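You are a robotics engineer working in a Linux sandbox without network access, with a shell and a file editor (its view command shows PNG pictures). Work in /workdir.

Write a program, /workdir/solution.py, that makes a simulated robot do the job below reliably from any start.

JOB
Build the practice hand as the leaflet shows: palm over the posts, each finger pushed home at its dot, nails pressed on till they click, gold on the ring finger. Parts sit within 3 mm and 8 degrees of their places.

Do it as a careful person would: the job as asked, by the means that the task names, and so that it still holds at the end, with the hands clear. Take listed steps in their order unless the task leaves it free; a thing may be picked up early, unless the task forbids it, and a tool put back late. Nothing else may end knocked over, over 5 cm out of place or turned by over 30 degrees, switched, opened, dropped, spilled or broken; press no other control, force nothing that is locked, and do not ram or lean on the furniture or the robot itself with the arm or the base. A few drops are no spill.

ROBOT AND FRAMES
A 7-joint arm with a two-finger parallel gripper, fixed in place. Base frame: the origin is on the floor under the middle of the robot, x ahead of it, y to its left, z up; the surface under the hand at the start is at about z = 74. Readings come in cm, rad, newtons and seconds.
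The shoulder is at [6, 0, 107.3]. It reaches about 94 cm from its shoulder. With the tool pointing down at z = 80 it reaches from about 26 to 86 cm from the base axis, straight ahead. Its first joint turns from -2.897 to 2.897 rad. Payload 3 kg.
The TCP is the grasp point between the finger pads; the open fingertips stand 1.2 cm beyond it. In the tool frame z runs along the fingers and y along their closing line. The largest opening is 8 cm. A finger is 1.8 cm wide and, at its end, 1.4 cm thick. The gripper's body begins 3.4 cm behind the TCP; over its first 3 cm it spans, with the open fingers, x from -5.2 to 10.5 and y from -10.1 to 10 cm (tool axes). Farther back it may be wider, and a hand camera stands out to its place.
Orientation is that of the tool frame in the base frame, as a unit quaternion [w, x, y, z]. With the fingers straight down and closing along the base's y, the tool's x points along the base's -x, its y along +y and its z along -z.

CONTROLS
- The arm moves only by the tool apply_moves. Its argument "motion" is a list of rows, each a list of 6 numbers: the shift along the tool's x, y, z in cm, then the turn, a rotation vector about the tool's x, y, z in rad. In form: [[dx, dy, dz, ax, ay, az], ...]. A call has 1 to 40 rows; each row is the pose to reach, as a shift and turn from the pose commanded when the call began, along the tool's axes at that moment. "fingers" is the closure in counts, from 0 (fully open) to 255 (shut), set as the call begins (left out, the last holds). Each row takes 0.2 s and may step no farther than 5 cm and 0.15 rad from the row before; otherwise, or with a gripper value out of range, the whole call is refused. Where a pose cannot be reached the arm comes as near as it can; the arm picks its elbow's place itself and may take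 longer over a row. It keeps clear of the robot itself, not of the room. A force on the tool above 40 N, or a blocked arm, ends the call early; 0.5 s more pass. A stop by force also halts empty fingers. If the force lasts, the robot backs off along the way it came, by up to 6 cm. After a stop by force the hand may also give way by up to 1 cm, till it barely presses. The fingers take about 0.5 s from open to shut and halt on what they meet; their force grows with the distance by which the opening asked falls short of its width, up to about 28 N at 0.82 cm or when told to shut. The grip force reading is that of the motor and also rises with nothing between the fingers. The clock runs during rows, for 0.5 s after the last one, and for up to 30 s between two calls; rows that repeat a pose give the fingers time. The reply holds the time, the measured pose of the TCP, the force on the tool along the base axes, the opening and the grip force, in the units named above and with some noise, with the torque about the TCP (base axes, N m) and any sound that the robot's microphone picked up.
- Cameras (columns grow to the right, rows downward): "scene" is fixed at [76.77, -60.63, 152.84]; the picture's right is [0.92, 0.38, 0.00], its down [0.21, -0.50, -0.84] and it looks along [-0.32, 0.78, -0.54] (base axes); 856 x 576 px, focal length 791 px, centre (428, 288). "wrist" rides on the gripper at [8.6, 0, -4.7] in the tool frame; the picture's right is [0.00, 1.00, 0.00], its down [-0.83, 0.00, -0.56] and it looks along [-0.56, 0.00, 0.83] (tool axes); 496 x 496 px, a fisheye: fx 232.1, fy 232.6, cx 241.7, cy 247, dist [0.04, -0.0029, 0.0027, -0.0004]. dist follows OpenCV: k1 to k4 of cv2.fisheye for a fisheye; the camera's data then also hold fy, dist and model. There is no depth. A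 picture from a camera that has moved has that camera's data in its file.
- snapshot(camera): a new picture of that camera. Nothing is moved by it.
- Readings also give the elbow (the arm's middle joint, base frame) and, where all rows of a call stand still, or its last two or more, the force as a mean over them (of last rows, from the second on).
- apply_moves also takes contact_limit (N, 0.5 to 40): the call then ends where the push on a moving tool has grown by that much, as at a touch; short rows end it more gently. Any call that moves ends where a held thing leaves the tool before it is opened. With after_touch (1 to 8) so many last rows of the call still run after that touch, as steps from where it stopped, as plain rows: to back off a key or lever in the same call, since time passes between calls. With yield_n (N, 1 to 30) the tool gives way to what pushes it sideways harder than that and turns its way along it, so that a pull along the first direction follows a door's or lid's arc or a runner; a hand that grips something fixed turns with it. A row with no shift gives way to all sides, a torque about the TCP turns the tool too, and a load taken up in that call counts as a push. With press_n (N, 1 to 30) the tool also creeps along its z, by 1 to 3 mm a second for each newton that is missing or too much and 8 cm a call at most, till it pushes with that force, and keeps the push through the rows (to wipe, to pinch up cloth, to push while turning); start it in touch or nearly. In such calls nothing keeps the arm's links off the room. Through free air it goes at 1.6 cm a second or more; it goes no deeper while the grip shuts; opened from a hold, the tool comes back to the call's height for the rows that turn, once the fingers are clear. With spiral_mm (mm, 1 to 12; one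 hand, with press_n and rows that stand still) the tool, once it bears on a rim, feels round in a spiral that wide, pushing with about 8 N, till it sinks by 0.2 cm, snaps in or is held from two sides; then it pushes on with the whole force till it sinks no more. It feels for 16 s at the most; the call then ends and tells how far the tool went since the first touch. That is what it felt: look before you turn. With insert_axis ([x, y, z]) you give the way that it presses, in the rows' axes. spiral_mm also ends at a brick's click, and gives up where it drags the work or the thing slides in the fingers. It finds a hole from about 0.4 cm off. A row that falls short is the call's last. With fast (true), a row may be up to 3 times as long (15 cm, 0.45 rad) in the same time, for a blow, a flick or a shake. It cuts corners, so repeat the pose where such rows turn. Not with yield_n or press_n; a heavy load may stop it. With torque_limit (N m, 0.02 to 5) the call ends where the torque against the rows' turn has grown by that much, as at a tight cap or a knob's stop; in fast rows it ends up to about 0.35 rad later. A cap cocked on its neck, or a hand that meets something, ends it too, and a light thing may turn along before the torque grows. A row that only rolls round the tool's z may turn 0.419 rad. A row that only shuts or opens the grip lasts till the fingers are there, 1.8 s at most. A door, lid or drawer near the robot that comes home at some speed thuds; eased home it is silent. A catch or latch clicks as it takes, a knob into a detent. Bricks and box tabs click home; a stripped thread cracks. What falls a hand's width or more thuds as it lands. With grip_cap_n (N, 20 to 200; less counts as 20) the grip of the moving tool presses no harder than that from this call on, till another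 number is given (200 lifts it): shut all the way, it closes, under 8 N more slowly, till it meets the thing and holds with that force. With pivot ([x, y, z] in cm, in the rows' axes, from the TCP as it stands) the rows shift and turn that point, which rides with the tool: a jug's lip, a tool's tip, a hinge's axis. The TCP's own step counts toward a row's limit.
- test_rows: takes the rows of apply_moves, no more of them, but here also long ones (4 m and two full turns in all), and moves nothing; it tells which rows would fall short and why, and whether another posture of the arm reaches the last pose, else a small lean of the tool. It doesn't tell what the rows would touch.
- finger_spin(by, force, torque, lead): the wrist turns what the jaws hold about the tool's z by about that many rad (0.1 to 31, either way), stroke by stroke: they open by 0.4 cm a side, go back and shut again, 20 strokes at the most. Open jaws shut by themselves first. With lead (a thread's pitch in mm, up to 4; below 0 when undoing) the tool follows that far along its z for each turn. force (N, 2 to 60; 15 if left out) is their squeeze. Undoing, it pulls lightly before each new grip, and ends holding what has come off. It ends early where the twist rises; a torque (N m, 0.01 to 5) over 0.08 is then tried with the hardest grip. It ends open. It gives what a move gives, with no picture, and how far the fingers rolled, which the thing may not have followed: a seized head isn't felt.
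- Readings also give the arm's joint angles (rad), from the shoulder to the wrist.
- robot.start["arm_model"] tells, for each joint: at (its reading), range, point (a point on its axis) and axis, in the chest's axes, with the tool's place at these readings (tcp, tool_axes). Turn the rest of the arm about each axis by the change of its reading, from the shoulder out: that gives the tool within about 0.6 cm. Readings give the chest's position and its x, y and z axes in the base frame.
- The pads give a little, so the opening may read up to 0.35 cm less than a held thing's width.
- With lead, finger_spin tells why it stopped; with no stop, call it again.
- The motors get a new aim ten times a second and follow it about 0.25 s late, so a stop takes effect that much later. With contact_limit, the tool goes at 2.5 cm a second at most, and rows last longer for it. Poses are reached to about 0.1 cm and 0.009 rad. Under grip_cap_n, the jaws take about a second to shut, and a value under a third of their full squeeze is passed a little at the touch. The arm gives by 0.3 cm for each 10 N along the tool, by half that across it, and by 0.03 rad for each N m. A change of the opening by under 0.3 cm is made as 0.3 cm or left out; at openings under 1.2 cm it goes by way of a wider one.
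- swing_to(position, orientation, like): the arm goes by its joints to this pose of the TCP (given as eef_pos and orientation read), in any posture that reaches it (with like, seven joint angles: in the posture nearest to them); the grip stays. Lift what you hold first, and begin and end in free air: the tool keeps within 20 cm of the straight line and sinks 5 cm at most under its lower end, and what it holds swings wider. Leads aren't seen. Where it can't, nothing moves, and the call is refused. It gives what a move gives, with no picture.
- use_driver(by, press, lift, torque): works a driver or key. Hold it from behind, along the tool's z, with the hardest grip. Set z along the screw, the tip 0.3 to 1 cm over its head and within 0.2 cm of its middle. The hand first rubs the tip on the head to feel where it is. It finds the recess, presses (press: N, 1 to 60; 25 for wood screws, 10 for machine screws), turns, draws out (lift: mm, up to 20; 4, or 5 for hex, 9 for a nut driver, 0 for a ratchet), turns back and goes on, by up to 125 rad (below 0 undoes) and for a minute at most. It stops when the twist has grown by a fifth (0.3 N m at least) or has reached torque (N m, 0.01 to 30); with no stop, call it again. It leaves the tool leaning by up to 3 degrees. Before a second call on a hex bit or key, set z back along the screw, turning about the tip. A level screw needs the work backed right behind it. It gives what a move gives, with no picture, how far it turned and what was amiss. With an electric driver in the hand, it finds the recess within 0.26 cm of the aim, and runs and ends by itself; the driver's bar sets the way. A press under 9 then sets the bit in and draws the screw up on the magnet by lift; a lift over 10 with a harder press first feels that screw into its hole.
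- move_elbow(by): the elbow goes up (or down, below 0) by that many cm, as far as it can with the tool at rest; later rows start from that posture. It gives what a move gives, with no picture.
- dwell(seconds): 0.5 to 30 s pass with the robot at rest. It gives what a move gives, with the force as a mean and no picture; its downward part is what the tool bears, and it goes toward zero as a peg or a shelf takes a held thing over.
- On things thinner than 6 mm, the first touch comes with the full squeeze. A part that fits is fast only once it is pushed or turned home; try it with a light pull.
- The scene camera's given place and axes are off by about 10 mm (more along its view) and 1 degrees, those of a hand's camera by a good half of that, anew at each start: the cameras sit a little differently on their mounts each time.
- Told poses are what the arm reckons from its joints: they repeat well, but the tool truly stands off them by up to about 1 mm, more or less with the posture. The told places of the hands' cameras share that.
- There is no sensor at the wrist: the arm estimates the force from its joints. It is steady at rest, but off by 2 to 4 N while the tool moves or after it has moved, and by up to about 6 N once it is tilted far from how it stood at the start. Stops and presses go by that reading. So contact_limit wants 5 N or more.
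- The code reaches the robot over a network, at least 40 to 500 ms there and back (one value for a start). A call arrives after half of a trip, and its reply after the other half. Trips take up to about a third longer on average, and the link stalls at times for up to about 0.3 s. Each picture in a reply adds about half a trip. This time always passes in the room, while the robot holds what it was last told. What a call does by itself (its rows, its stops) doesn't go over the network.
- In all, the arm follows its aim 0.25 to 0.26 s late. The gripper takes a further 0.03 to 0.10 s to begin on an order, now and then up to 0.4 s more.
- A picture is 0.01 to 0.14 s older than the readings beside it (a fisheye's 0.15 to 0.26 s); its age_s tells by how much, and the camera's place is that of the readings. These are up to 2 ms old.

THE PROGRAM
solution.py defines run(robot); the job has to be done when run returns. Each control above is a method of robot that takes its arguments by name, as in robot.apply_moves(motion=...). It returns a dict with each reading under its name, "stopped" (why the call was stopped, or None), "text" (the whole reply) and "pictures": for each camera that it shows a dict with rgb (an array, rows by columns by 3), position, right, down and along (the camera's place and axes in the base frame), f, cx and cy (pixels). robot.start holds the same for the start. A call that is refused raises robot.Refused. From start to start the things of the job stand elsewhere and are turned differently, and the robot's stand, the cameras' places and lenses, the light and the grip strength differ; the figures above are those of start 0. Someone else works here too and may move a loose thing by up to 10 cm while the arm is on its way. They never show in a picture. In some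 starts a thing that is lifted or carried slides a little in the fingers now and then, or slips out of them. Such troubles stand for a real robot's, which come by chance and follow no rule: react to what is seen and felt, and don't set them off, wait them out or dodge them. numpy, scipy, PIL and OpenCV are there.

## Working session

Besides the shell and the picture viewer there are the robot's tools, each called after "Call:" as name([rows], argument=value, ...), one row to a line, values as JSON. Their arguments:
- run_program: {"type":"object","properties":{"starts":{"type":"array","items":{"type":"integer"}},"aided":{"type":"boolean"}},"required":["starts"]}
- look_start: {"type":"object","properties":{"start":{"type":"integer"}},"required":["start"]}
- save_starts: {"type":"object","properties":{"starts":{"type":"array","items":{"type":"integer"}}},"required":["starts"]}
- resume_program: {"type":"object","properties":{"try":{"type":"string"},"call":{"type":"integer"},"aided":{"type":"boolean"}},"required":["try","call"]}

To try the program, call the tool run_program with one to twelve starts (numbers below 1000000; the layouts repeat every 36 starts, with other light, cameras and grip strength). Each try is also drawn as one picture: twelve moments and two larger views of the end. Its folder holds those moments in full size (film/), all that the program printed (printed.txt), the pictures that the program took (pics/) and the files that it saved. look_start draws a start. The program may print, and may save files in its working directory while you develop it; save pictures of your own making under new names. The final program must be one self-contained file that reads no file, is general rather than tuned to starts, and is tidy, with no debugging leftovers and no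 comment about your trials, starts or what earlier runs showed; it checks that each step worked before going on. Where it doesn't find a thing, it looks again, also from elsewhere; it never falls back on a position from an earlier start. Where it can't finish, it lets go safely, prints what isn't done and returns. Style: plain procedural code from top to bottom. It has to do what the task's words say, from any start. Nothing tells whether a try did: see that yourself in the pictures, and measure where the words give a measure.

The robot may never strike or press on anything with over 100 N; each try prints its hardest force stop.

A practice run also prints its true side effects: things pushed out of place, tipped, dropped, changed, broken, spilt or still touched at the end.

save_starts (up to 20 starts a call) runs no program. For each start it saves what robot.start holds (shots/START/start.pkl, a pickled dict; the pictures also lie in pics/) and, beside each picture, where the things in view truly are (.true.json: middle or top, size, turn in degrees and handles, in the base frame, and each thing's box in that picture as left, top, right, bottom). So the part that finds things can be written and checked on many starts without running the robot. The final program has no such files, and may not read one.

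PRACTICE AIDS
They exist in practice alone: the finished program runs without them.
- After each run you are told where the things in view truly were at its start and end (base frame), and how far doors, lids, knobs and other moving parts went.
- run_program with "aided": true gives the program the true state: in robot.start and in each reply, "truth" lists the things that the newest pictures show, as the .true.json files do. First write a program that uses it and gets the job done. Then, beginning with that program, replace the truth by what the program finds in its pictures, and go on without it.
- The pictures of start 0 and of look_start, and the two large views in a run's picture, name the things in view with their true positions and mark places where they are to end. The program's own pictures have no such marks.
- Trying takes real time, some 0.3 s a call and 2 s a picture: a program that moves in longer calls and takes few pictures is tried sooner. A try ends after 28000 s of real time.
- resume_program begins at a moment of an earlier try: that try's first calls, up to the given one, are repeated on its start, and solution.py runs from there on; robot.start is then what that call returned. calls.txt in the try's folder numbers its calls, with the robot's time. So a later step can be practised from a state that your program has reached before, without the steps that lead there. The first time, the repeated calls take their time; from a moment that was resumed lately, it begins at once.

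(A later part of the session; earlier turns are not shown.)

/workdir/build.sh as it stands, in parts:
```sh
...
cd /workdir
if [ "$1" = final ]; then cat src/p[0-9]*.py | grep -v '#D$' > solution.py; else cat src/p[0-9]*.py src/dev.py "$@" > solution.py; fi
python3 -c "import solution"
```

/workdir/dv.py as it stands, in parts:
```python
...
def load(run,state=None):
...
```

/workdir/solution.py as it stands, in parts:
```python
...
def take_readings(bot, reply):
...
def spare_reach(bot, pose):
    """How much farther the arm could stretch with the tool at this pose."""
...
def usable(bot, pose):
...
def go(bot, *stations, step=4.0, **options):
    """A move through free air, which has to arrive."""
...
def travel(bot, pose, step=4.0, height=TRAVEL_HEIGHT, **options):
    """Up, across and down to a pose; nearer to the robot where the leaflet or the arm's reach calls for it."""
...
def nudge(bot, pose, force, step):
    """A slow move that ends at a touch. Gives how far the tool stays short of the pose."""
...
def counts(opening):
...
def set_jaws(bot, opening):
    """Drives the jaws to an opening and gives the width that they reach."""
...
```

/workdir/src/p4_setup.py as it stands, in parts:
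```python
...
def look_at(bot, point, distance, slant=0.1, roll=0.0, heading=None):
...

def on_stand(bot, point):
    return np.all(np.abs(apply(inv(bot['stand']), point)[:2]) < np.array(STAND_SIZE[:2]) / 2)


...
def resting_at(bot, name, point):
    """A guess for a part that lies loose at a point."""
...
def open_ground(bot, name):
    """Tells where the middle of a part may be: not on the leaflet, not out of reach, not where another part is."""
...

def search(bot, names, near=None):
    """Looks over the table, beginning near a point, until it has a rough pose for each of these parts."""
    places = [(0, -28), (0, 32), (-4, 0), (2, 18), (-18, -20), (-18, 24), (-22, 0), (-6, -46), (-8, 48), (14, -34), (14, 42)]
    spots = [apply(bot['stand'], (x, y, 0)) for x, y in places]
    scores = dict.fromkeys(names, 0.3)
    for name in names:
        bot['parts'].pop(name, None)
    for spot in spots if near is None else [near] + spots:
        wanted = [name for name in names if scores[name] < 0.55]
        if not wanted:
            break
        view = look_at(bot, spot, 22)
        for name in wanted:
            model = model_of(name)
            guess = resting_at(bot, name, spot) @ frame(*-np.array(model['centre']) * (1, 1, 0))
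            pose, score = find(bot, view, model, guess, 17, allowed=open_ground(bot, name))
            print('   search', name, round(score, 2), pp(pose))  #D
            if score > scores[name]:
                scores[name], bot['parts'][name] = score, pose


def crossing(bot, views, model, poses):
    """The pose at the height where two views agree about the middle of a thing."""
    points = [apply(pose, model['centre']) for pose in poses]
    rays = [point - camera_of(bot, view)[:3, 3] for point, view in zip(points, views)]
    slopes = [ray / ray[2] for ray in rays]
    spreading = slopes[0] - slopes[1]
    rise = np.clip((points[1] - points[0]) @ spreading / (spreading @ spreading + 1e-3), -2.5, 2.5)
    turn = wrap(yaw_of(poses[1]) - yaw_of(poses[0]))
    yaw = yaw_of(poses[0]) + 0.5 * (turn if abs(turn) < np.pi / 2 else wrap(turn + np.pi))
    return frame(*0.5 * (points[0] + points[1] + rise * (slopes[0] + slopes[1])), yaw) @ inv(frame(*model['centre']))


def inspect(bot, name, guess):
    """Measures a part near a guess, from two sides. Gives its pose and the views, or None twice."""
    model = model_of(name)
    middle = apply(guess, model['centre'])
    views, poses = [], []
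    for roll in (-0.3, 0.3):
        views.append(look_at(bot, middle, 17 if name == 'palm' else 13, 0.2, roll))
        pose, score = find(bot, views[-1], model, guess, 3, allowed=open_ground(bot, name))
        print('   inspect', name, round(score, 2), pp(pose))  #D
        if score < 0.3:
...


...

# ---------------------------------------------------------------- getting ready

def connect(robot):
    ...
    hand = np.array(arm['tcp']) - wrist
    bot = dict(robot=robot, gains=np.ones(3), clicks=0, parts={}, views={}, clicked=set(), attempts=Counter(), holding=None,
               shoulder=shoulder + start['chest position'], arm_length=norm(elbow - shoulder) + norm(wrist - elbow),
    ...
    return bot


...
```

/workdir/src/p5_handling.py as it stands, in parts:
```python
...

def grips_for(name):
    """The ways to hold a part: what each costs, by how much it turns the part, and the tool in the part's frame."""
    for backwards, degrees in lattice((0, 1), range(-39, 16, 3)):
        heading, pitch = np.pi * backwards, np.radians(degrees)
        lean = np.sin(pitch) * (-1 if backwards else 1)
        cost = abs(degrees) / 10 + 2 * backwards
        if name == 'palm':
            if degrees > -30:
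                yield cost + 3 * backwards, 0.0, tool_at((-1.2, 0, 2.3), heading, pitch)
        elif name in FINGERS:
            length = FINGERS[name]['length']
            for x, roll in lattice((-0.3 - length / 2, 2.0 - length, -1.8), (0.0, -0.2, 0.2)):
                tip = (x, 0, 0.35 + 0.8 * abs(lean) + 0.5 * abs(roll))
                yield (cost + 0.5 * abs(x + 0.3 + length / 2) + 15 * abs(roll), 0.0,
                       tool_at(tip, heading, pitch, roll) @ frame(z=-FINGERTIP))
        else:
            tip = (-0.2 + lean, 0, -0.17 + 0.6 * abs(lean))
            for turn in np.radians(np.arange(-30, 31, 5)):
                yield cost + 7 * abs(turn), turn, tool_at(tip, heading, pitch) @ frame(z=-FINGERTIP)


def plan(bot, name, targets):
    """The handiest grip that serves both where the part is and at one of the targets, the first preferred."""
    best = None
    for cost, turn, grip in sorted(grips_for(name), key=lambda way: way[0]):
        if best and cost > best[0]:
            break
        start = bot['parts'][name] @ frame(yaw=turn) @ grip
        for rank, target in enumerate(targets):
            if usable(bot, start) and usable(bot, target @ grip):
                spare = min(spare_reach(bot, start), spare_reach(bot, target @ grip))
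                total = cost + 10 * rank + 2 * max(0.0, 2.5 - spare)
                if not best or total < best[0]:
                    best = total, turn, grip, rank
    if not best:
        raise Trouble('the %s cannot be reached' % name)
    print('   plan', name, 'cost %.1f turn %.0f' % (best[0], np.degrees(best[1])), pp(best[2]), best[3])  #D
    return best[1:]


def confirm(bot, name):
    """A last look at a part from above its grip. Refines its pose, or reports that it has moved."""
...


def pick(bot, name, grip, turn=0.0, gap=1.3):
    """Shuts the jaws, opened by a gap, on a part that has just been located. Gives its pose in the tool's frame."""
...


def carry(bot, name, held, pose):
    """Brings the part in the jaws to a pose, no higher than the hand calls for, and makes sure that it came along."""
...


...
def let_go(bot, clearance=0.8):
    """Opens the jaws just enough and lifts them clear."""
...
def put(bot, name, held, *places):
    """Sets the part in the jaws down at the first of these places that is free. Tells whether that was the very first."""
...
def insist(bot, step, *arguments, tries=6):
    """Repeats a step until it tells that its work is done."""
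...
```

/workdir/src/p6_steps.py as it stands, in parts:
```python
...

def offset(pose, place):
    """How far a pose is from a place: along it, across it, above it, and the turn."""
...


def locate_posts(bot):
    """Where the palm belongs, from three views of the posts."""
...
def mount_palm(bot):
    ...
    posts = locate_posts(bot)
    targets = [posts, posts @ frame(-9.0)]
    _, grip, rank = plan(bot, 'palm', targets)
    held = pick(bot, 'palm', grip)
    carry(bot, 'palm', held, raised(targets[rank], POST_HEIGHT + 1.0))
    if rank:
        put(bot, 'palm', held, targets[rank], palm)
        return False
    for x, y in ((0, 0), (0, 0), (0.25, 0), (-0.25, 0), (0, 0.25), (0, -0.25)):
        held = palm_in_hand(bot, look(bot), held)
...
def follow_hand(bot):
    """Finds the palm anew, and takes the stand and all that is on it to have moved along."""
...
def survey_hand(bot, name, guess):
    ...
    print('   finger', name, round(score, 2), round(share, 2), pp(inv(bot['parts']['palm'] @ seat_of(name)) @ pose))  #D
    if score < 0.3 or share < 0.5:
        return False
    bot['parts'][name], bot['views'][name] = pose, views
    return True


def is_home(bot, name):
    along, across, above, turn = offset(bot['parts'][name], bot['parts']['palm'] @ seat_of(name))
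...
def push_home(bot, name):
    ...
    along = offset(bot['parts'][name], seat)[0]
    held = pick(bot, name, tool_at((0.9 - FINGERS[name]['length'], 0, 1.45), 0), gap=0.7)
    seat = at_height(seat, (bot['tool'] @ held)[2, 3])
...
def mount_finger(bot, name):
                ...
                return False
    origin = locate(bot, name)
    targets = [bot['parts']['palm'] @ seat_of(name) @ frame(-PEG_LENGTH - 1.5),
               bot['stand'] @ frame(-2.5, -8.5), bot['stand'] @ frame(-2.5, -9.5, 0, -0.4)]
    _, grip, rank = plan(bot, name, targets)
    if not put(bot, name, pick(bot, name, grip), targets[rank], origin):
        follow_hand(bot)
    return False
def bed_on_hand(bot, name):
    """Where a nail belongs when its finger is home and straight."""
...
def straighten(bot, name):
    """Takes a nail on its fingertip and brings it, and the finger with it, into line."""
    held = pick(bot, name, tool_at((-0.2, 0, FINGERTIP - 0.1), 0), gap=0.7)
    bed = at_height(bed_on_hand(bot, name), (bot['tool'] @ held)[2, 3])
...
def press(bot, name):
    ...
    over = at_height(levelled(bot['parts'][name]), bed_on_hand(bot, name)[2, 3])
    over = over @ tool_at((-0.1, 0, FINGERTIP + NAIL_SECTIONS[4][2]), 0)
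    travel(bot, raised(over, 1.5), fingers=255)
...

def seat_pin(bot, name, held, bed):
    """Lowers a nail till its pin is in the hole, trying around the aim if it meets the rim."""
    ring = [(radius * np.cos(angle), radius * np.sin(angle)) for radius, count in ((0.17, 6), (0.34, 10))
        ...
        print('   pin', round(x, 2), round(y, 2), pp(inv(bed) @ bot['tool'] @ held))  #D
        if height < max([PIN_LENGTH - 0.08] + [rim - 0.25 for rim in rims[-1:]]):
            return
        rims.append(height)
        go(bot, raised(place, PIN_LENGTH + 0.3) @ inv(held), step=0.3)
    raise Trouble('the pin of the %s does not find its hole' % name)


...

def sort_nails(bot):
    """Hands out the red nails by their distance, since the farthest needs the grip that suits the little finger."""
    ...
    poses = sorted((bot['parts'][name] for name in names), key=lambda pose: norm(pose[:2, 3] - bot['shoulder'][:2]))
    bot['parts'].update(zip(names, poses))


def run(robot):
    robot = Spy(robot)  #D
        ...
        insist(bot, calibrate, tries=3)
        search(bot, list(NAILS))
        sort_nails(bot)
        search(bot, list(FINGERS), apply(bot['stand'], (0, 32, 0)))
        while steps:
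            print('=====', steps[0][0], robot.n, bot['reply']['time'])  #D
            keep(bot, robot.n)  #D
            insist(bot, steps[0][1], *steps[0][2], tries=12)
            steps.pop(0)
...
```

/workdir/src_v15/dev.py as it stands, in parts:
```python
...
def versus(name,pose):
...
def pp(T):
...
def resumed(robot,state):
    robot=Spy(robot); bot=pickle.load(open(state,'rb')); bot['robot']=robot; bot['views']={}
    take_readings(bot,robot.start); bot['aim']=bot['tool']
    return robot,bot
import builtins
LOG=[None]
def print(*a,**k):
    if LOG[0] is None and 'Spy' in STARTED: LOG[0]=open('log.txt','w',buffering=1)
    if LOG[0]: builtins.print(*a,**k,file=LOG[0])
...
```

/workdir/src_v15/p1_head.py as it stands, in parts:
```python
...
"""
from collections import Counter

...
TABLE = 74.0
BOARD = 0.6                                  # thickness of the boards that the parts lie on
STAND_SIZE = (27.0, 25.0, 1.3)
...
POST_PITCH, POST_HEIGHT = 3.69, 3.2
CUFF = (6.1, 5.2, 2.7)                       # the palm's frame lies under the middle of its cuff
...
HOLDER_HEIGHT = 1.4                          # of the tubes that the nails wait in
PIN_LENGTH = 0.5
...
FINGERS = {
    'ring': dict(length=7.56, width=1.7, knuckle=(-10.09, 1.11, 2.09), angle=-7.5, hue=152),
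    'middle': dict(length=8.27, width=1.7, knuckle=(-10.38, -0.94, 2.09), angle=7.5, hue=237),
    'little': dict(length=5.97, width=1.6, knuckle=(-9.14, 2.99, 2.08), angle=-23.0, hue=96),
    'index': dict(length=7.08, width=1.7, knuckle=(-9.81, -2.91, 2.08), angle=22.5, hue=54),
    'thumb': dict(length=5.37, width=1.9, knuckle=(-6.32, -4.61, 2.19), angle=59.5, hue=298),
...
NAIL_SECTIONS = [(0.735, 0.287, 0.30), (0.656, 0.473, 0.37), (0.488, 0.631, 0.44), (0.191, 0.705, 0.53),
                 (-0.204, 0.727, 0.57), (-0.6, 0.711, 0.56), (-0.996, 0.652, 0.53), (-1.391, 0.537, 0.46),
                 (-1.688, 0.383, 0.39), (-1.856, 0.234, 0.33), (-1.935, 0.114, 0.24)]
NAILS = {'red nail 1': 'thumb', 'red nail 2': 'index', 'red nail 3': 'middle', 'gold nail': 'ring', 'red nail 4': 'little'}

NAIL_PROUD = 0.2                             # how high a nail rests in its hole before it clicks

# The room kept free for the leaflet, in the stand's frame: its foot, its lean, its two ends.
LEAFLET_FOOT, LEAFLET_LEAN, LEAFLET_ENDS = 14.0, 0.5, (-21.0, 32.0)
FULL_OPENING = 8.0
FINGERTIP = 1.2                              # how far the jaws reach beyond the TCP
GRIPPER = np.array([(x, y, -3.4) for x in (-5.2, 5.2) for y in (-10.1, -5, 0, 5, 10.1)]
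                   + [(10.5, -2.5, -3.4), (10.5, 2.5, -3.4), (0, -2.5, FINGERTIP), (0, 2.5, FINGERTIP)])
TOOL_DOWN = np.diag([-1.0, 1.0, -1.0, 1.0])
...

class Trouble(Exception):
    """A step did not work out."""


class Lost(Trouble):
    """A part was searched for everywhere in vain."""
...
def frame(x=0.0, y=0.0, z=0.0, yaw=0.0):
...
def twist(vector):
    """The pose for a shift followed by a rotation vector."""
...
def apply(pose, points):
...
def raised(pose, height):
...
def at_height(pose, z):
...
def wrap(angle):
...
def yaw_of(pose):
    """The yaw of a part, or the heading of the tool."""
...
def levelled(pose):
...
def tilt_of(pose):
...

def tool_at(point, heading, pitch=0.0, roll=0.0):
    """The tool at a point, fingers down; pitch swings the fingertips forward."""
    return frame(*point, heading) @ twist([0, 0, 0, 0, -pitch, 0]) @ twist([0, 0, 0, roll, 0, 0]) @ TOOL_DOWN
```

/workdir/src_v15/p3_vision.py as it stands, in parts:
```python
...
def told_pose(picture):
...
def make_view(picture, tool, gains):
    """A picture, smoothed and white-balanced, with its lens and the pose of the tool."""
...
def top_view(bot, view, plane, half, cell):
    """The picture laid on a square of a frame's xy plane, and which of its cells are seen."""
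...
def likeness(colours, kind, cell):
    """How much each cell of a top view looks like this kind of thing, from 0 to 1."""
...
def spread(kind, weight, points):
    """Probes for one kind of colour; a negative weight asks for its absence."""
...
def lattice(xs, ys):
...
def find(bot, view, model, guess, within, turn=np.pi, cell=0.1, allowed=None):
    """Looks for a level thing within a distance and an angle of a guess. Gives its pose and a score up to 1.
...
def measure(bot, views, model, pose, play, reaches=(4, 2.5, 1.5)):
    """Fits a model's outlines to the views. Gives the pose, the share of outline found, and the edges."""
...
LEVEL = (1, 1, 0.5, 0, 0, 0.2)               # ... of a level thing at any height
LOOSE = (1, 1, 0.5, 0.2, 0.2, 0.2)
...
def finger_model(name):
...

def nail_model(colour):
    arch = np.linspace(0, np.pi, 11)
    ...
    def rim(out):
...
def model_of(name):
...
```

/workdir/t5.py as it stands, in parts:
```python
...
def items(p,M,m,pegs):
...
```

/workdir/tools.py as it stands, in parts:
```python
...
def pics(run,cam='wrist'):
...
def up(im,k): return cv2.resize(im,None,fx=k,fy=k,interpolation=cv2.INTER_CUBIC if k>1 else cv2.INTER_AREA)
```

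```bash
cd /workdir && mv src/p6_steps.py src/p7_steps.py && python3 - <<'EOF'
def sub(path, old, new, n=1):
    s=open(path).read()
    assert s.count(old)>=1, (path, old)
    open(path,'w').write(s.replace(old,new,n))
def between(path, a, b, new):
    s=open(path).read(); i=s.index(a); j=s.index(b,i) if b else len(s)
    open(path,'w').write(s[:i]+new+s[j:])

p='src/p1_head.py'
sub(p,'from collections import Counter','from collections import Counter, namedtuple')
sub(p,'''NAIL_PROUD = 0.2                             # how high a nail rests in its hole before it clicks
''','''NAIL_PROUD = 0.2                             # how high a nail rests in its hole before it clicks
NAIL_DROOP = 0.245                           # the slope of a loose nail, which rests on its pin and its point
''')
sub(p,'''FINGERTIP = 1.2                              # how far the jaws reach beyond the TCP
''','''FINGERTIP = 1.2                              # how far the jaws reach beyond the TCP
JAW = (1.8, 1.4)                             # the width and the thickness of a jaw's end
''')
sub(p,'''

class Trouble(Exception):''','''
# The tool in a part's frame, the jaws' opening, how unhandy the grip is, by how much the shutting
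# jaws turn the part, and how far along the part they come down before they slide into place.
Grip = namedtuple('Grip', 'pose opening cost turn slide', defaults=(0.0, 0.0, 0.0))


class Trouble(Exception):''')
sub(p,'''    return frame(*point, heading) @ twist([0, 0, 0, 0, -pitch, 0]) @ twist([0, 0, 0, roll, 0, 0]) @ TOOL_DOWN
''','''    return frame(*point, heading) @ twist([0, 0, 0, 0, -pitch, 0]) @ twist([0, 0, 0, roll, 0, 0]) @ TOOL_DOWN


def tips_at(point, heading, pitch=0.0, roll=0.0):
    """The same, with the ends of the jaws at the point."""
    return tool_at(point, heading, pitch, roll) @ frame(z=-FINGERTIP)
''')

p='src/p3_vision.py'
sub(p,'''def nail_model(colour):''','''def rolled_finger_model(name):
    """A finger on its side or its back, of which only the shape shows."""
    length = FINGERS[name]['length']
    along = np.linspace(-0.7, 0.7 - length, 6)
    probes = (spread('skin', 1, [(-length / 2, 0)] + lattice(along, (-0.35, 0.35)))
              + spread('skin', -0.7, lattice(along, (-1.4, 1.4))) + spread('skin', -0.3, [(0.7, 0), (-0.7 - length, 0)]))
    return dict(centre=(-length / 2, 0, 0.8), probes=[probes])


def nail_model(colour):''')

p='src/p4_setup.py'
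sub(p,'''def on_stand(bot, point):
    return np.all(np.abs(apply(inv(bot['stand']), point)[:2]) < np.array(STAND_SIZE[:2]) / 2)
''','''def on_stand(bot, points, margin=0.0):
    return np.all(np.abs(apply(inv(bot['stand']), points)[..., :2]) < np.array(STAND_SIZE[:2]) / 2 + margin, axis=-1)
''')
between(p,'def search(bot, names','def crossing(','''def find_rolled(bot, view, name, guess, within):
    """Looks for a finger that lies on its side or back, leaving out those that show their dots."""
    parts = dict(bot['parts'])
    for other in FINGERS:
        pose, score = find(bot, view, finger_model(other), guess, within + 9)
        if other != name and score > 0.5:
            parts[other] = pose
    return find(bot, view, rolled_finger_model(name), guess, within, cell=0.15, allowed=open_ground(dict(bot, parts=parts), name))


def search(bot, names, near=None):
    """Looks over the table, beginning near a point, until it has a rough pose for each of these parts."""
    places = [(0, -28), (0, 32), (-4, 0), (2, 18), (-18, -20), (-18, 24), (-22, 0), (-6, -46), (-8, 48), (14, -34), (14, 42)]
    spots = [apply(bot['stand'], (x, y, 0)) for x, y in places]
    scores = dict.fromkeys(names, 0.3)
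    for name in names:
        bot['parts'].pop(name, None)
    for spot in spots if near is None else [near] + spots:
        wanted = [name for name in names if scores[name] < 0.55]
        if not wanted:
            break
        view = look_at(bot, spot, 22)
        for name in wanted:
            model = model_of(name)
            guess = resting_at(bot, name, spot) @ frame(*-np.array(model['centre']) * (1, 1, 0))
            pose, score = find(bot, view, model, guess, 17, allowed=open_ground(bot, name))
            if name in FINGERS and score < 0.4:
                pose, score = max((pose, score), find_rolled(bot, view, name, guess, 17), key=lambda found: found[1])
            print('   search', name, round(score, 2), pp(pose))  #D
            if score > scores[name]:
                scores[name], bot['parts'][name] = score, pose


''')
between(p,'def inspect(bot, name','# ---------------------------------------------------------------- getting ready','''def grounded(pose, height=0.0):
    """A pose that is put at a height over the table, a board or the stand, if it is about there."""
    levels = TABLE + height + np.array([0.0, BOARD, STAND_SIZE[2]])
    level = levels[np.argmin(np.abs(levels - pose[2, 3]))]
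    return at_height(pose, level) if abs(level - pose[2, 3]) < 0.4 else pose


def fit_part(bot, views, name, guess):
    """The pose, at any slope, of a part that shows its marks or its outline near a guess in both views, or None."""
    model = model_of(name)
    poses, scores = zip(*(find(bot, view, model, guess, 3, allowed=open_ground(bot, name)) for view in views))
    print('   inspect', name, np.round(scores, 2), pp(poses[0]))  #D
    if min(scores) < 0.3:
        return None
    centre, play = frame(*model['centre']), (1, 1, 0.5, 0, 0.2, 0.2) if name in FINGERS else LOOSE
    guesses = [crossing(bot, views, model, poses) @ centre @ frame(yaw=turn) @ inv(centre)
               for turn in ((0, np.pi) if name in NAILS else (0,))]
    pose, share, _ = max((measure(bot, views, model, pose, play, (5, 3, 2, 1.5)) for pose in guesses), key=lambda fit: fit[1])
    print('   loose fit', round(share, 2), pp(pose))  #D
    return pose if share > 0.55 else None


def fit_rolled(bot, views, name, guess):
    """The level pose of a finger that lies on its side or back near a guess in both views, or None."""
    model = rolled_finger_model(name)
    poses, scores = zip(*(find_rolled(bot, view, name, guess, 3) for view in views))
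    pose, centre = crossing(bot, views, model, poses), frame(*model['centre'])
    print('   rolled', name, np.round(scores, 2), pp(pose))  #D
    if min(scores) < 0.45 or not TABLE - 0.6 < pose[2, 3] < TABLE + 4.5:
        return None
    backwards = abs(wrap(yaw_of(pose) - yaw_of(bot['stand']))) > np.pi / 2
    return grounded(pose @ centre @ frame(yaw=np.pi * backwards) @ inv(centre))


def pin_shows(bot, views, name, pose):
    """Whether a nail lies on its back, where its pale pin makes a round gap in its colour in both views."""
    gaps = [-spot(np.float32(likeness(top_view(bot, view, levelled(pose) @ frame(z=0.5), 0.8, 0.05)[0], name.split()[0], 0.05)), 4)
            for view in views]
    print('   pin shows', np.minimum(*gaps)[11:-11, 11:-11].max().round(2))  #D
    return np.minimum(*gaps)[11:-11, 11:-11].max() > 0.4


def inspect(bot, name):
    """Measures a part from two sides, and notes if it lies the wrong way up. Tells whether it is about where it was."""
    model, guess = model_of(name), bot['parts'][name]
    centre = frame(*model['centre'])
    views = [look_at(bot, (guess @ centre)[:3, 3], 17 if name == 'palm' else 13, 0.2, roll) for roll in (-0.3, 0.3)]
    pose = fit_part(bot, views, name, guess)
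    upset = name in FINGERS if pose is None else name in NAILS and pin_shows(bot, views, name, pose)
    if pose is None and upset:
        pose = fit_rolled(bot, views, name, guess)
    if pose is None:
        return False

    def refit(slope):
        return measure(bot, views, model, levelled(pose @ centre) @ twist([0, 0, 0, 0, -slope, 0]) @ inv(centre), LEVEL, (3, 2, 1.5))[0]

    in_holder = abs(pose[2, 3] - TABLE - BOARD - HOLDER_HEIGHT) < 0.4 and not on_stand(bot, pose[:3, 3])
    if upset:
        pose = levelled(pose @ centre) @ inv(centre)
    elif name in NAILS and not in_holder and abs(pose[2, 0] - NAIL_DROOP) < 0.2:
        pose = grounded(refit(NAIL_DROOP), PIN_LENGTH)
    elif tilt_of(pose) < (0.04 if name == 'palm' else 0.12 if name in FINGERS else 0.2):
        pose = refit(0.0)
    print('   inspected', name, 'UPSET' if upset else '', pp(pose), versus(name, pose))  #D
    bot['parts'][name], bot['views'][name], bot['upset'][name] = pose, views, upset
    return True


def locate(bot, name):
    """Measures a part where it was last known to be, and searches for it if it is not there."""
    near = None
    for _ in range(3):
        if name in bot['parts']:
            if inspect(bot, name):
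                return bot['parts'][name]
            near = apply(bot['parts'][name], model_of(name)['centre'])
        search(bot, [name], near)
    raise Lost('the %s is not to be found' % name)


''')
sub(p,"clicked=set(), attempts=Counter(), holding=None,","upset={}, blocked=[],\n               clicked=set(), attempts=Counter(), holding=None, holders=[],")

p='src/p5_handling.py'
between(p,'def grips_for(name):','def confirm(','''def grips_for(name):
    """The ways to hold a part so that it can be put in its place."""
    for backwards, degrees in lattice((0, 1), range(-39, 16, 3)):
        heading, pitch = np.pi * backwards, np.radians(degrees)
        lean = np.sin(pitch) * (-1 if backwards else 1)
        cost = abs(degrees) / 10 + 2 * backwards
        if name == 'palm':
            if degrees > -30:
                yield Grip(tool_at((-1.2, 0, 2.3), heading, pitch), FULL_OPENING, cost + 3 * backwards)
        elif name in FINGERS:
            length, middle = FINGERS[name]['length'], -0.3 - FINGERS[name]['length'] / 2
            places = [(middle, 0), (2.0 - length, 0), (-1.8, 0), (1.0 - length, -2.6), (-1.0, 2.6)]
            for (x, slide), roll in lattice(places, (0.0, -0.2, 0.2)):
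                yield Grip(tips_at((x, 0, 0.35 + 0.8 * abs(lean) + 0.5 * abs(roll)), heading, pitch, roll), FINGERS[name]['width'] + 1.1,
                           cost + 0.5 * abs(x - middle) + 15 * abs(roll) + 2 * abs(slide), slide=slide)
        else:
            for turn in np.radians(np.arange(-30, 31, 5)):
                yield Grip(tips_at((-0.2 + lean, 0, -0.17 + 0.6 * abs(lean)), heading, pitch), 2.8, cost + 7 * abs(turn), turn)


def over_stand_edge(bot, part, pose, opening):
    """Raises a grip on a part that lies beside the stand, as far as needed for the jaws to stay above the stand."""
    corners = apply(pose, [(x * JAW[0] / 2, y * (opening / 2 + JAW[1]), FINGERTIP) for x, y in lattice((-1, 1), (-1, 1))])
    if part[2, 3] > TABLE + STAND_SIZE[2] - 0.3 or not on_stand(bot, corners, 0.3).any():
        return pose
    return raised(pose, max(0.0, TABLE + STAND_SIZE[2] + 0.05 - corners[:, 2].min()))


def hindrance(bot, name, pose, opening):
    """A cost for bringing the open jaws down at a pose: for what is known to be there, and for having failed there."""
    points = bot['holders'] + [apply(part, (x, 0, 0)) for other, part in bot['parts'].items() if other not in (name, 'palm')
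                               for x in (np.linspace(0.7 - FINGERS[other]['length'], -0.7, 8) if other in FINGERS else (0, -1))]
    x, y, _ = np.abs(apply(inv(levelled(pose @ frame(z=FINGERTIP))), points)).T
    overlap = 0.7 + np.minimum(JAW[0] / 2 - x, JAW[1] / 2 - np.abs(y - opening / 2 - JAW[1] / 2))
    return 10 * max(0.0, overlap.max()) + sum(12 * np.exp(-norm((pose - tried)[:2] @ (0, 0, FINGERTIP, 1)))
                                              * np.cos(yaw_of(pose) - yaw_of(tried)) ** 4 for tried in bot['blocked'])


def plan(bot, name, targets, grips=None):
    """The handiest grip that serves both where the part is and at one of the targets, and that target; the first is preferred."""
    part, best = bot['parts'][name], (np.inf, None, None)
    for grip in sorted(grips or grips_for(name), key=lambda grip: grip.cost):
        start = part @ frame(grip.slide, yaw=grip.turn) @ grip.pose
        if grip.cost > best[0] or not usable(bot, start):
            continue
        lift = over_stand_edge(bot, part, start, grip.opening)[2, 3] - start[2, 3]
        cost = grip.cost + hindrance(bot, name, start, grip.opening) + lift * (5 if name in FINGERS else 50)
        cost += 0 if lift == 0 else 20 * abs(start[2, 0]) + 20 * abs(start[2, 1])
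        for rank, target in enumerate(targets):
            spare = min(spare_reach(bot, start), spare_reach(bot, target @ grip.pose))
            total = cost + 10 * rank + 2 * max(0.0, 2.5 - spare)
            if total < best[0] and usable(bot, target @ grip.pose):
                best = total, grip, target
    if best[1] is None:
        raise Trouble('the %s cannot be reached' % name)
    print('   plan', name, 'cost %.1f own %.1f turn %.0f slide %.1f' % (best[0], best[1].cost, np.degrees(best[1].turn), best[1].slide), pp(best[1].pose), [t is best[2] for t in targets])  #D
    return best[1:]


''')
between(p,'def pick(bot, name','def carry(','''def pick(bot, name, grip):
    """Shuts the jaws on a part that has just been located. Gives its pose in the tool's frame."""
    width, hover, slack = (CUFF[1], 5.0, 0.25) if name == 'palm' else (1.5, 2.4, 0.4) if name in FINGERS else (1.25, 2.0, 0.25)
    part = bot['parts'][name]
    travel(bot, raised(part @ frame(yaw=grip.turn) @ grip.pose, hover), fingers=counts(max(grip.opening, 3.0)))
    part = (part if bot['upset'].get(name) else confirm(bot, name)) @ frame(yaw=grip.turn)
    entry, end = (over_stand_edge(bot, part, part @ frame(slide) @ grip.pose, grip.opening) for slide in (grip.slide, 0))
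    go(bot, at_height(entry, bot['aim'][2, 3] - 0.3), step=1.0, fingers=counts(grip.opening))
    if nudge(bot, entry, 8, 0.4) > slack or (grip.slide and nudge(bot, end, 8, 0.3) > slack):
        bot['blocked'].append(entry)
        raise Trouble('the jaws met something on the way down to the %s' % name)
    reached = set_jaws(bot, 0)
    print('   gripped', name, reached, pp(inv(part @ grip.pose) @ bot['tool'] @ TOOL_DOWN))  #D
    if not 0.65 * width < reached < grip.opening - 0.4:
        bot['blocked'].append(entry)
        raise Trouble('the jaws did not get the %s' % name)
    landing = (inv(part) @ bot['tool'])[:3, 3] - grip.pose[:3, 3]
    bot['holding'], bot['blocked'] = name, []
    return inv(frame(landing[0], 0, landing[2]) @ grip.pose)


''')

open('src/p6_recovery.py','w').write('''# ---------------------------------------------------------------- setting fallen parts right

def roll_over(bot, name):
    """Turns a finger that lies on its side or back by a quarter, by easing it over the edge of the stand."""
    middle = -FINGERS[name]['length'] / 2
    edge = bot['stand'] @ frame(-7.5, -STAND_SIZE[1] / 2)
    grip, place = plan(bot, name, [edge @ frame(-middle, 1.1)])
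    put(bot, name, pick(bot, name, grip), place)
    travel(bot, edge @ tips_at((0, 1.1, 2.5), 0), fingers=counts(4.6))
    if nudge(bot, edge @ tips_at((0, 1.1, 0.4), 0), 8, 0.4) > 0.4:
        raise Trouble('the jaws met something beside the %s' % name)
    go(bot, edge @ tips_at((0, 0, 0.4), 0), step=0.5)
    go(bot, edge @ tips_at((0, -2.2, 0.4), 0), step=0.12, settle=2)
    go(bot, raised(bot['aim'], 3.0), step=1.5)
    bot['parts'][name] = at_height(edge @ frame(-middle, -1.1), TABLE)


def find_bench(bot):
    """The room that the palm leaves on its board, with x pointing away from the nails' holders."""
    row, palm = np.mean(bot['holders'], axis=0), apply(bot['parts']['palm'], (-4.75, -1.2, 0))
    places = np.array(bot['holders'])[:, :2] - row[:2]
    across = np.linalg.svd(places)[2][1] if len(places) > 2 else bot['stand'][:2, 1]
    across = across * np.sign(across @ (palm - row)[:2])
    bench = frame(row[0], row[1], TABLE + BOARD, np.arctan2(across[1], across[0]))
    return min((bench @ frame(5.5, y) for y in (-3.5, 3.5)), key=lambda place: norm(place[:2, 3]))


def places_on_bench(bot):
    """Where a nail can be laid down with its point the way that turning it over calls for."""
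    return [bot['bench'] @ frame(0, 0, 0.45, np.pi + turn) for turn in (0, 0.3, -0.3)]


def to_bench(bot, name):
    """Brings a nail that lies badly to the bench, in whichever grip finds room."""
    level, grips = levelled(bot['parts'][name]), []
    for heading, shift in lattice(np.radians(np.arange(0, 360, 45)), (0, -0.6, 0.6)):
        slant = abs(np.sin(heading))
        for pitch in (0, -0.25, -0.5):
            tips = frame(-0.5, yaw=heading) @ tips_at((shift, 0, -0.3 + 0.8 * abs(np.sin(pitch))), 0, pitch)
            grips.append(Grip(tips, 2.5 + 1.2 * slant, slant + abs(np.sin(2 * heading)) + 3 * abs(shift) - 10 * pitch))
    bot['parts'][name], bot['upset'][name] = level, True
    grip, place = plan(bot, name, places_on_bench(bot), grips)
    put(bot, name, pick(bot, name, grip), place)


def pinch(bot):
    """Shuts the jaws on a nail so lightly that it can swivel between the pads."""
    for opening in np.arange(1.42, 1.15, -0.035):
        set_jaws(bot, opening + 0.5)
        set_jaws(bot, opening)
        print('   pinch', round(opening, 2), bot['reply']['width'], bot['reply']['grasp_force'])  #D
        if bot['reply']['grasp_force'] > 1.8:
            return
    raise Trouble('the jaws did not get the nail')


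def turn_over(bot, name):
    """Rights a nail that lies on its back: pinches it, tips its point down, and drags the point along the board."""
    nail = at_height(bot['parts'][name], TABLE + BOARD)

    def jaws(ahead, height, pitch):
        return nail @ tips_at((-0.7 - ahead, 0, height + JAW[0] / 2 * abs(np.sin(pitch))), np.pi, pitch)

    travel(bot, jaws(0, 2.0, 0.28), fingers=counts(2.8))
    nudge(bot, jaws(0, 0.4, 0.28), 6, 0.4)
    nudge(bot, jaws(0, -0.9, 0.28), 5, 0.08)
    nail = raised(nail, bot['tool'][2, 3] - jaws(0, 0, 0.28)[2, 3])
    print('   board at', nail[2, 3].round(2), bot['reply']['force'])  #D
    go(bot, jaws(0, 0.08, 0.28), step=0.1)
    pinch(bot)
    go(bot, jaws(0, 2.0, 0.28), jaws(-1.5, 2.0, -0.82), jaws(-1.5, 1.0, -0.82), step=0.8)
    go(bot, jaws(-1.3, 0.5, -0.82), jaws(0.2, 0.3, -0.82), jaws(2.0, 0.1, -0.82), step=0.1)
    let_go(bot, 1.0)
    bot['parts'][name] = nail @ frame(-2.2, 0, PIN_LENGTH, np.pi)


def set_nail_right(bot, name):
    along, across, _, turn = offset(bot['parts'][name], places_on_bench(bot)[0])
    if bot['upset'][name] and np.hypot(along, across) < 2.0 and abs(turn) < 0.5:
        turn_over(bot, name)
    else:
        to_bench(bot, name)


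''')

p='src/p7_steps.py'
s=open(p).read()
i=s.index('def offset('); j=s.index('def locate_posts')
off=s[i:j]; open(p,'w').write(s[:i]+s[j:])
sub('src/p1_head.py','def tool_at(',off+'def tool_at(')
sub(p,'''    _, grip, rank = plan(bot, 'palm', targets)
    held = pick(bot, 'palm', grip)
    carry(bot, 'palm', held, raised(targets[rank], POST_HEIGHT + 1.0))
    if rank:
        put(bot, 'palm', held, targets[rank], palm)
        return False
''','''    grip, target = plan(bot, 'palm', targets)
    held = pick(bot, 'palm', grip)
    if target is not posts:
        put(bot, 'palm', held, target, palm)
        return False
    carry(bot, 'palm', held, raised(posts, POST_HEIGHT + 1.0))
''')
sub(p,'''    targets = [posts, posts @ frame(-9.0)]
    grip, target = plan(bot, 'palm', targets)''','''    grip, target = plan(bot, 'palm', [posts, posts @ frame(-9.0)])''')
sub(p,"pick(bot, name, tool_at((0.9 - FINGERS[name]['length'], 0, 1.45), 0), gap=0.7)","pick(bot, name, Grip(tips_at((0.9 - FINGERS[name]['length'], 0, 0.25), 0), FINGERS[name]['width'] + 0.6))")
sub(p,"pick(bot, name, tool_at((-0.2, 0, FINGERTIP - 0.1), 0), gap=0.7)","pick(bot, name, Grip(tips_at((-0.2, 0, -0.1), 0), 2.2))")
sub(p,"over @ tool_at((-0.1, 0, FINGERTIP + NAIL_SECTIONS[4][2]), 0)","over @ tips_at((-0.1, 0, NAIL_SECTIONS[4][2]), 0)")
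sub(p,"    bot['parts'][name], bot['views'][name] = pose, views\n    return True\n\n\ndef is_home","    bot['parts'][name], bot['views'][name], bot['upset'][name] = pose, views, False\n    return True\n\n\ndef is_home")
sub(p,'''    if score < 0.3 or share < 0.5:
        return False
    bot['parts'][name], bot['views'][name] = pose, views
''','''    if score < 0.3 or share < 0.5 or pin_shows(bot, views, name, pose):
        return False
    bot['parts'][name], bot['views'][name], bot['upset'][name] = pose, views, False
''')
sub(p,'''    origin = locate(bot, name)
    targets =''','''    origin = locate(bot, name)
    if bot['upset'][name]:
        follow_hand(bot)
        roll_over(bot, name)
        return False
    targets =''')
sub(p,'''    _, grip, rank = plan(bot, name, targets)
    if not put(bot, name, pick(bot, name, grip), targets[rank], origin):''','''    grip, target = plan(bot, name, targets)
    if not put(bot, name, pick(bot, name, grip), target, origin):''')
sub(p,'''    """Lowers a nail till its pin is in the hole, trying around the aim if it meets the rim."""''','''    """Lowers a nail till its pin is in the hole, trying around the aim if it meets the rim. Tells whether it got in."""''')
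sub(p,"""for rim in rims[-1:]]):
            return
""","""for rim in rims[-1:]]):
            return True
""")
sub(p,"""    raise Trouble('the pin of the %s does not find its hole' % name)
""","""    return False
""")
sub(p,'''    locate(bot, name)
    turn, grip, _ = plan(bot, name, [bed_on_hand(bot, name)])
    held = pick(bot, name, grip, turn)
''','''    fallen = tilt_of(locate(bot, name)) > 0.1
    if bot['upset'][name] or (fallen and bot['blocked']):
        set_nail_right(bot, name)
        return False
    held = pick(bot, name, plan(bot, name, [bed_on_hand(bot, name)])[0])
''')
sub(p,'''    seat_pin(bot, name, held, bed)
''','''    if not seat_pin(bot, name, held, bed):
        put(bot, name, held, at_height(frame(*bot['bench'][:3, 3], yaw_of(bed)), TABLE + BOARD + PIN_LENGTH))
        raise Trouble('the pin of the %s does not find its hole' % name)
''')
sub(p,'''    bot['parts'].update(zip(names, poses))
''','''    bot['parts'].update(zip(names, poses))
''')
between(p,'def sort_nails(bot):','def run(robot):','''def take_stock(bot):
    """Finds the small parts roughly. The farthest red nail goes to the little finger, whose grip suits a long reach."""
    search(bot, list(NAILS))
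    if not all(name in bot['parts'] for name in NAILS):
        raise Trouble('some nails are not to be found')
    reds = [name for name in NAILS if name.startswith('red')]
    bot['parts'].update(zip(reds, sorted((bot['parts'][name] for name in reds), key=lambda pose: norm(pose[:2, 3] - bot['shoulder'][:2]))))
    bot['holders'] = [apply(bot['parts'][name], (-0.6, 0, 0)) + 0.6 * bot['stand'][:3, 0] for name in NAILS]
    bot['bench'] = find_bench(bot)
    search(bot, list(FINGERS), apply(bot['stand'], (0, 32, 0)))


''')
sub(p,'''        search(bot, list(NAILS))
        sort_nails(bot)
        search(bot, list(FINGERS), apply(bot['stand'], (0, 32, 0)))
        while''','''        insist(bot, take_stock, tries=2)
        while''')
sub(p,'tries=12','tries=24')
sub('src/p6_recovery.py',"""    places = np.array(bot['holders'])[:, :2] - row[:2]
    across = np.linalg.svd(places)[2][1] if len(places) > 2 else bot['stand'][:2, 1]
""","""    across = np.linalg.svd((bot['holders'] - row)[:, :2])[2][1]
""")
sub('src/dev.py',"    take_readings(bot,robot.start); bot['aim']=bot['tool']\n","""    take_readings(bot,robot.start); bot['aim']=bot['tool']
    for k,v in dict(upset={},blocked=[],attempts=Counter(),holding=None,clicked=set()).items(): bot.setdefault(k,v)
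    if 'bench' not in bot:
        import glob; f=sorted(glob.glob(state.rsplit('_',1)[0]+'_*.pkl'),key=lambda f:int(f.split('_')[-1][:-4]))[0]; b0=pickle.load(open(f,'rb'))
        bot['holders']=b0['holders']=[apply(b0['parts'][name], (-0.6, 0, 0)) + 0.6 * b0['stand'][:3, 0] for name in NAILS]; bot['bench']=find_bench(b0)
""")
EOF
./build.sh && cat > t20.py <<'EOF'
from dv import *
import solution as S
# pin detector and rolled-finger detector on stored pictures
def botfor(run,state=None):
    bot,P,V=load(run,state); bot.update(upset={},blocked=[]); return bot
def views_of(run,bot):
    return {int(p['file'][:3]):dict(make_view(p,told_pose(p)@inv(bot['told_mount']),bot['gains']),opening=8) for p in pics(run)}
b=botfor('015_start56'); V=views_of('019_start56',b); print(sorted(V))
for ks,cs in (((12,15),[[55.9,19.2,74.4]]),((27,29),[[55.9,19.2,74.4]]),((41,44),[[55.3,23.7,75]]),((56,59),[[56.6,30.8,75]]),((71,74),[[60.6,31.3,74.9]])):
    for c in cs:
        name='gold nail' if ks[0]==56 else 'red nail 1'
        bb=dict(b,parts={}); vs=[V[k] for k in ks]
        pose=fit_part(bb,vs,name,frame(*c)@frame(.6))
        if pose is not None: print(ks,c,pp(pose@frame(-.6)),pin_shows(bb,vs,name,pose))
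EOF
python3 t20.py
```

```text
[0, 12, 15, 27, 29, 41, 44, 56, 59, 71, 74]
   inspect red nail 1 [0.84 0.85] (55.60 18.72 74.40 | -115.4)
   loose fit 0.99 (55.51 18.75 74.55 | -125.4 lean -4.2 -8.3)
   pin shows 0.67
(12, 15) [55.9, 19.2, 74.4] (55.85 19.24 74.46 | -125.4 lean -4.2 -8.3) True
   inspect red nail 1 [0.88 0.86] (55.61 18.78 74.40 | -116.4)
   loose fit 1.0 (55.61 18.74 74.44 | -122.0 lean -2.9 -3.8)
   pin shows 0.72
(27, 29) [55.9, 19.2, 74.4] (55.93 19.25 74.40 | -122.0 lean -2.9 -3.8) True
   inspect red nail 1 [0.9  0.91] (54.74 23.68 75.00 | -170.1)
   loose fit 0.97 (54.72 23.66 75.06 | -174.9 lean -5.7 -5.7)
   pin shows 0.77
(41, 44) [55.3, 23.7, 75] (55.31 23.72 75.00 | -174.9 lean -5.7 -5.7) True
   inspect gold nail [0.84 0.85] (57.10 31.29 75.00 | 49.7)
   loose fit 0.96 (57.06 31.24 75.08 | 50.8 lean -0.6 -7.6)
   pin shows 0.73
(56, 59) [56.6, 30.8, 75] (56.69 30.78 75.00 | 50.8 lean -0.6 -7.6) True
   inspect red nail 1 [0.84 0.86] (61.28 31.38 74.90 | 12.4)
   loose fit 0.96 (61.19 31.42 75.28 | 15.2 lean -8.3 -18.3)
   pin shows -0.0
(71, 74) [60.6, 31.3, 74.9] (60.65 31.24 75.09 | 15.2 lean -8.3 -18.3) False
```

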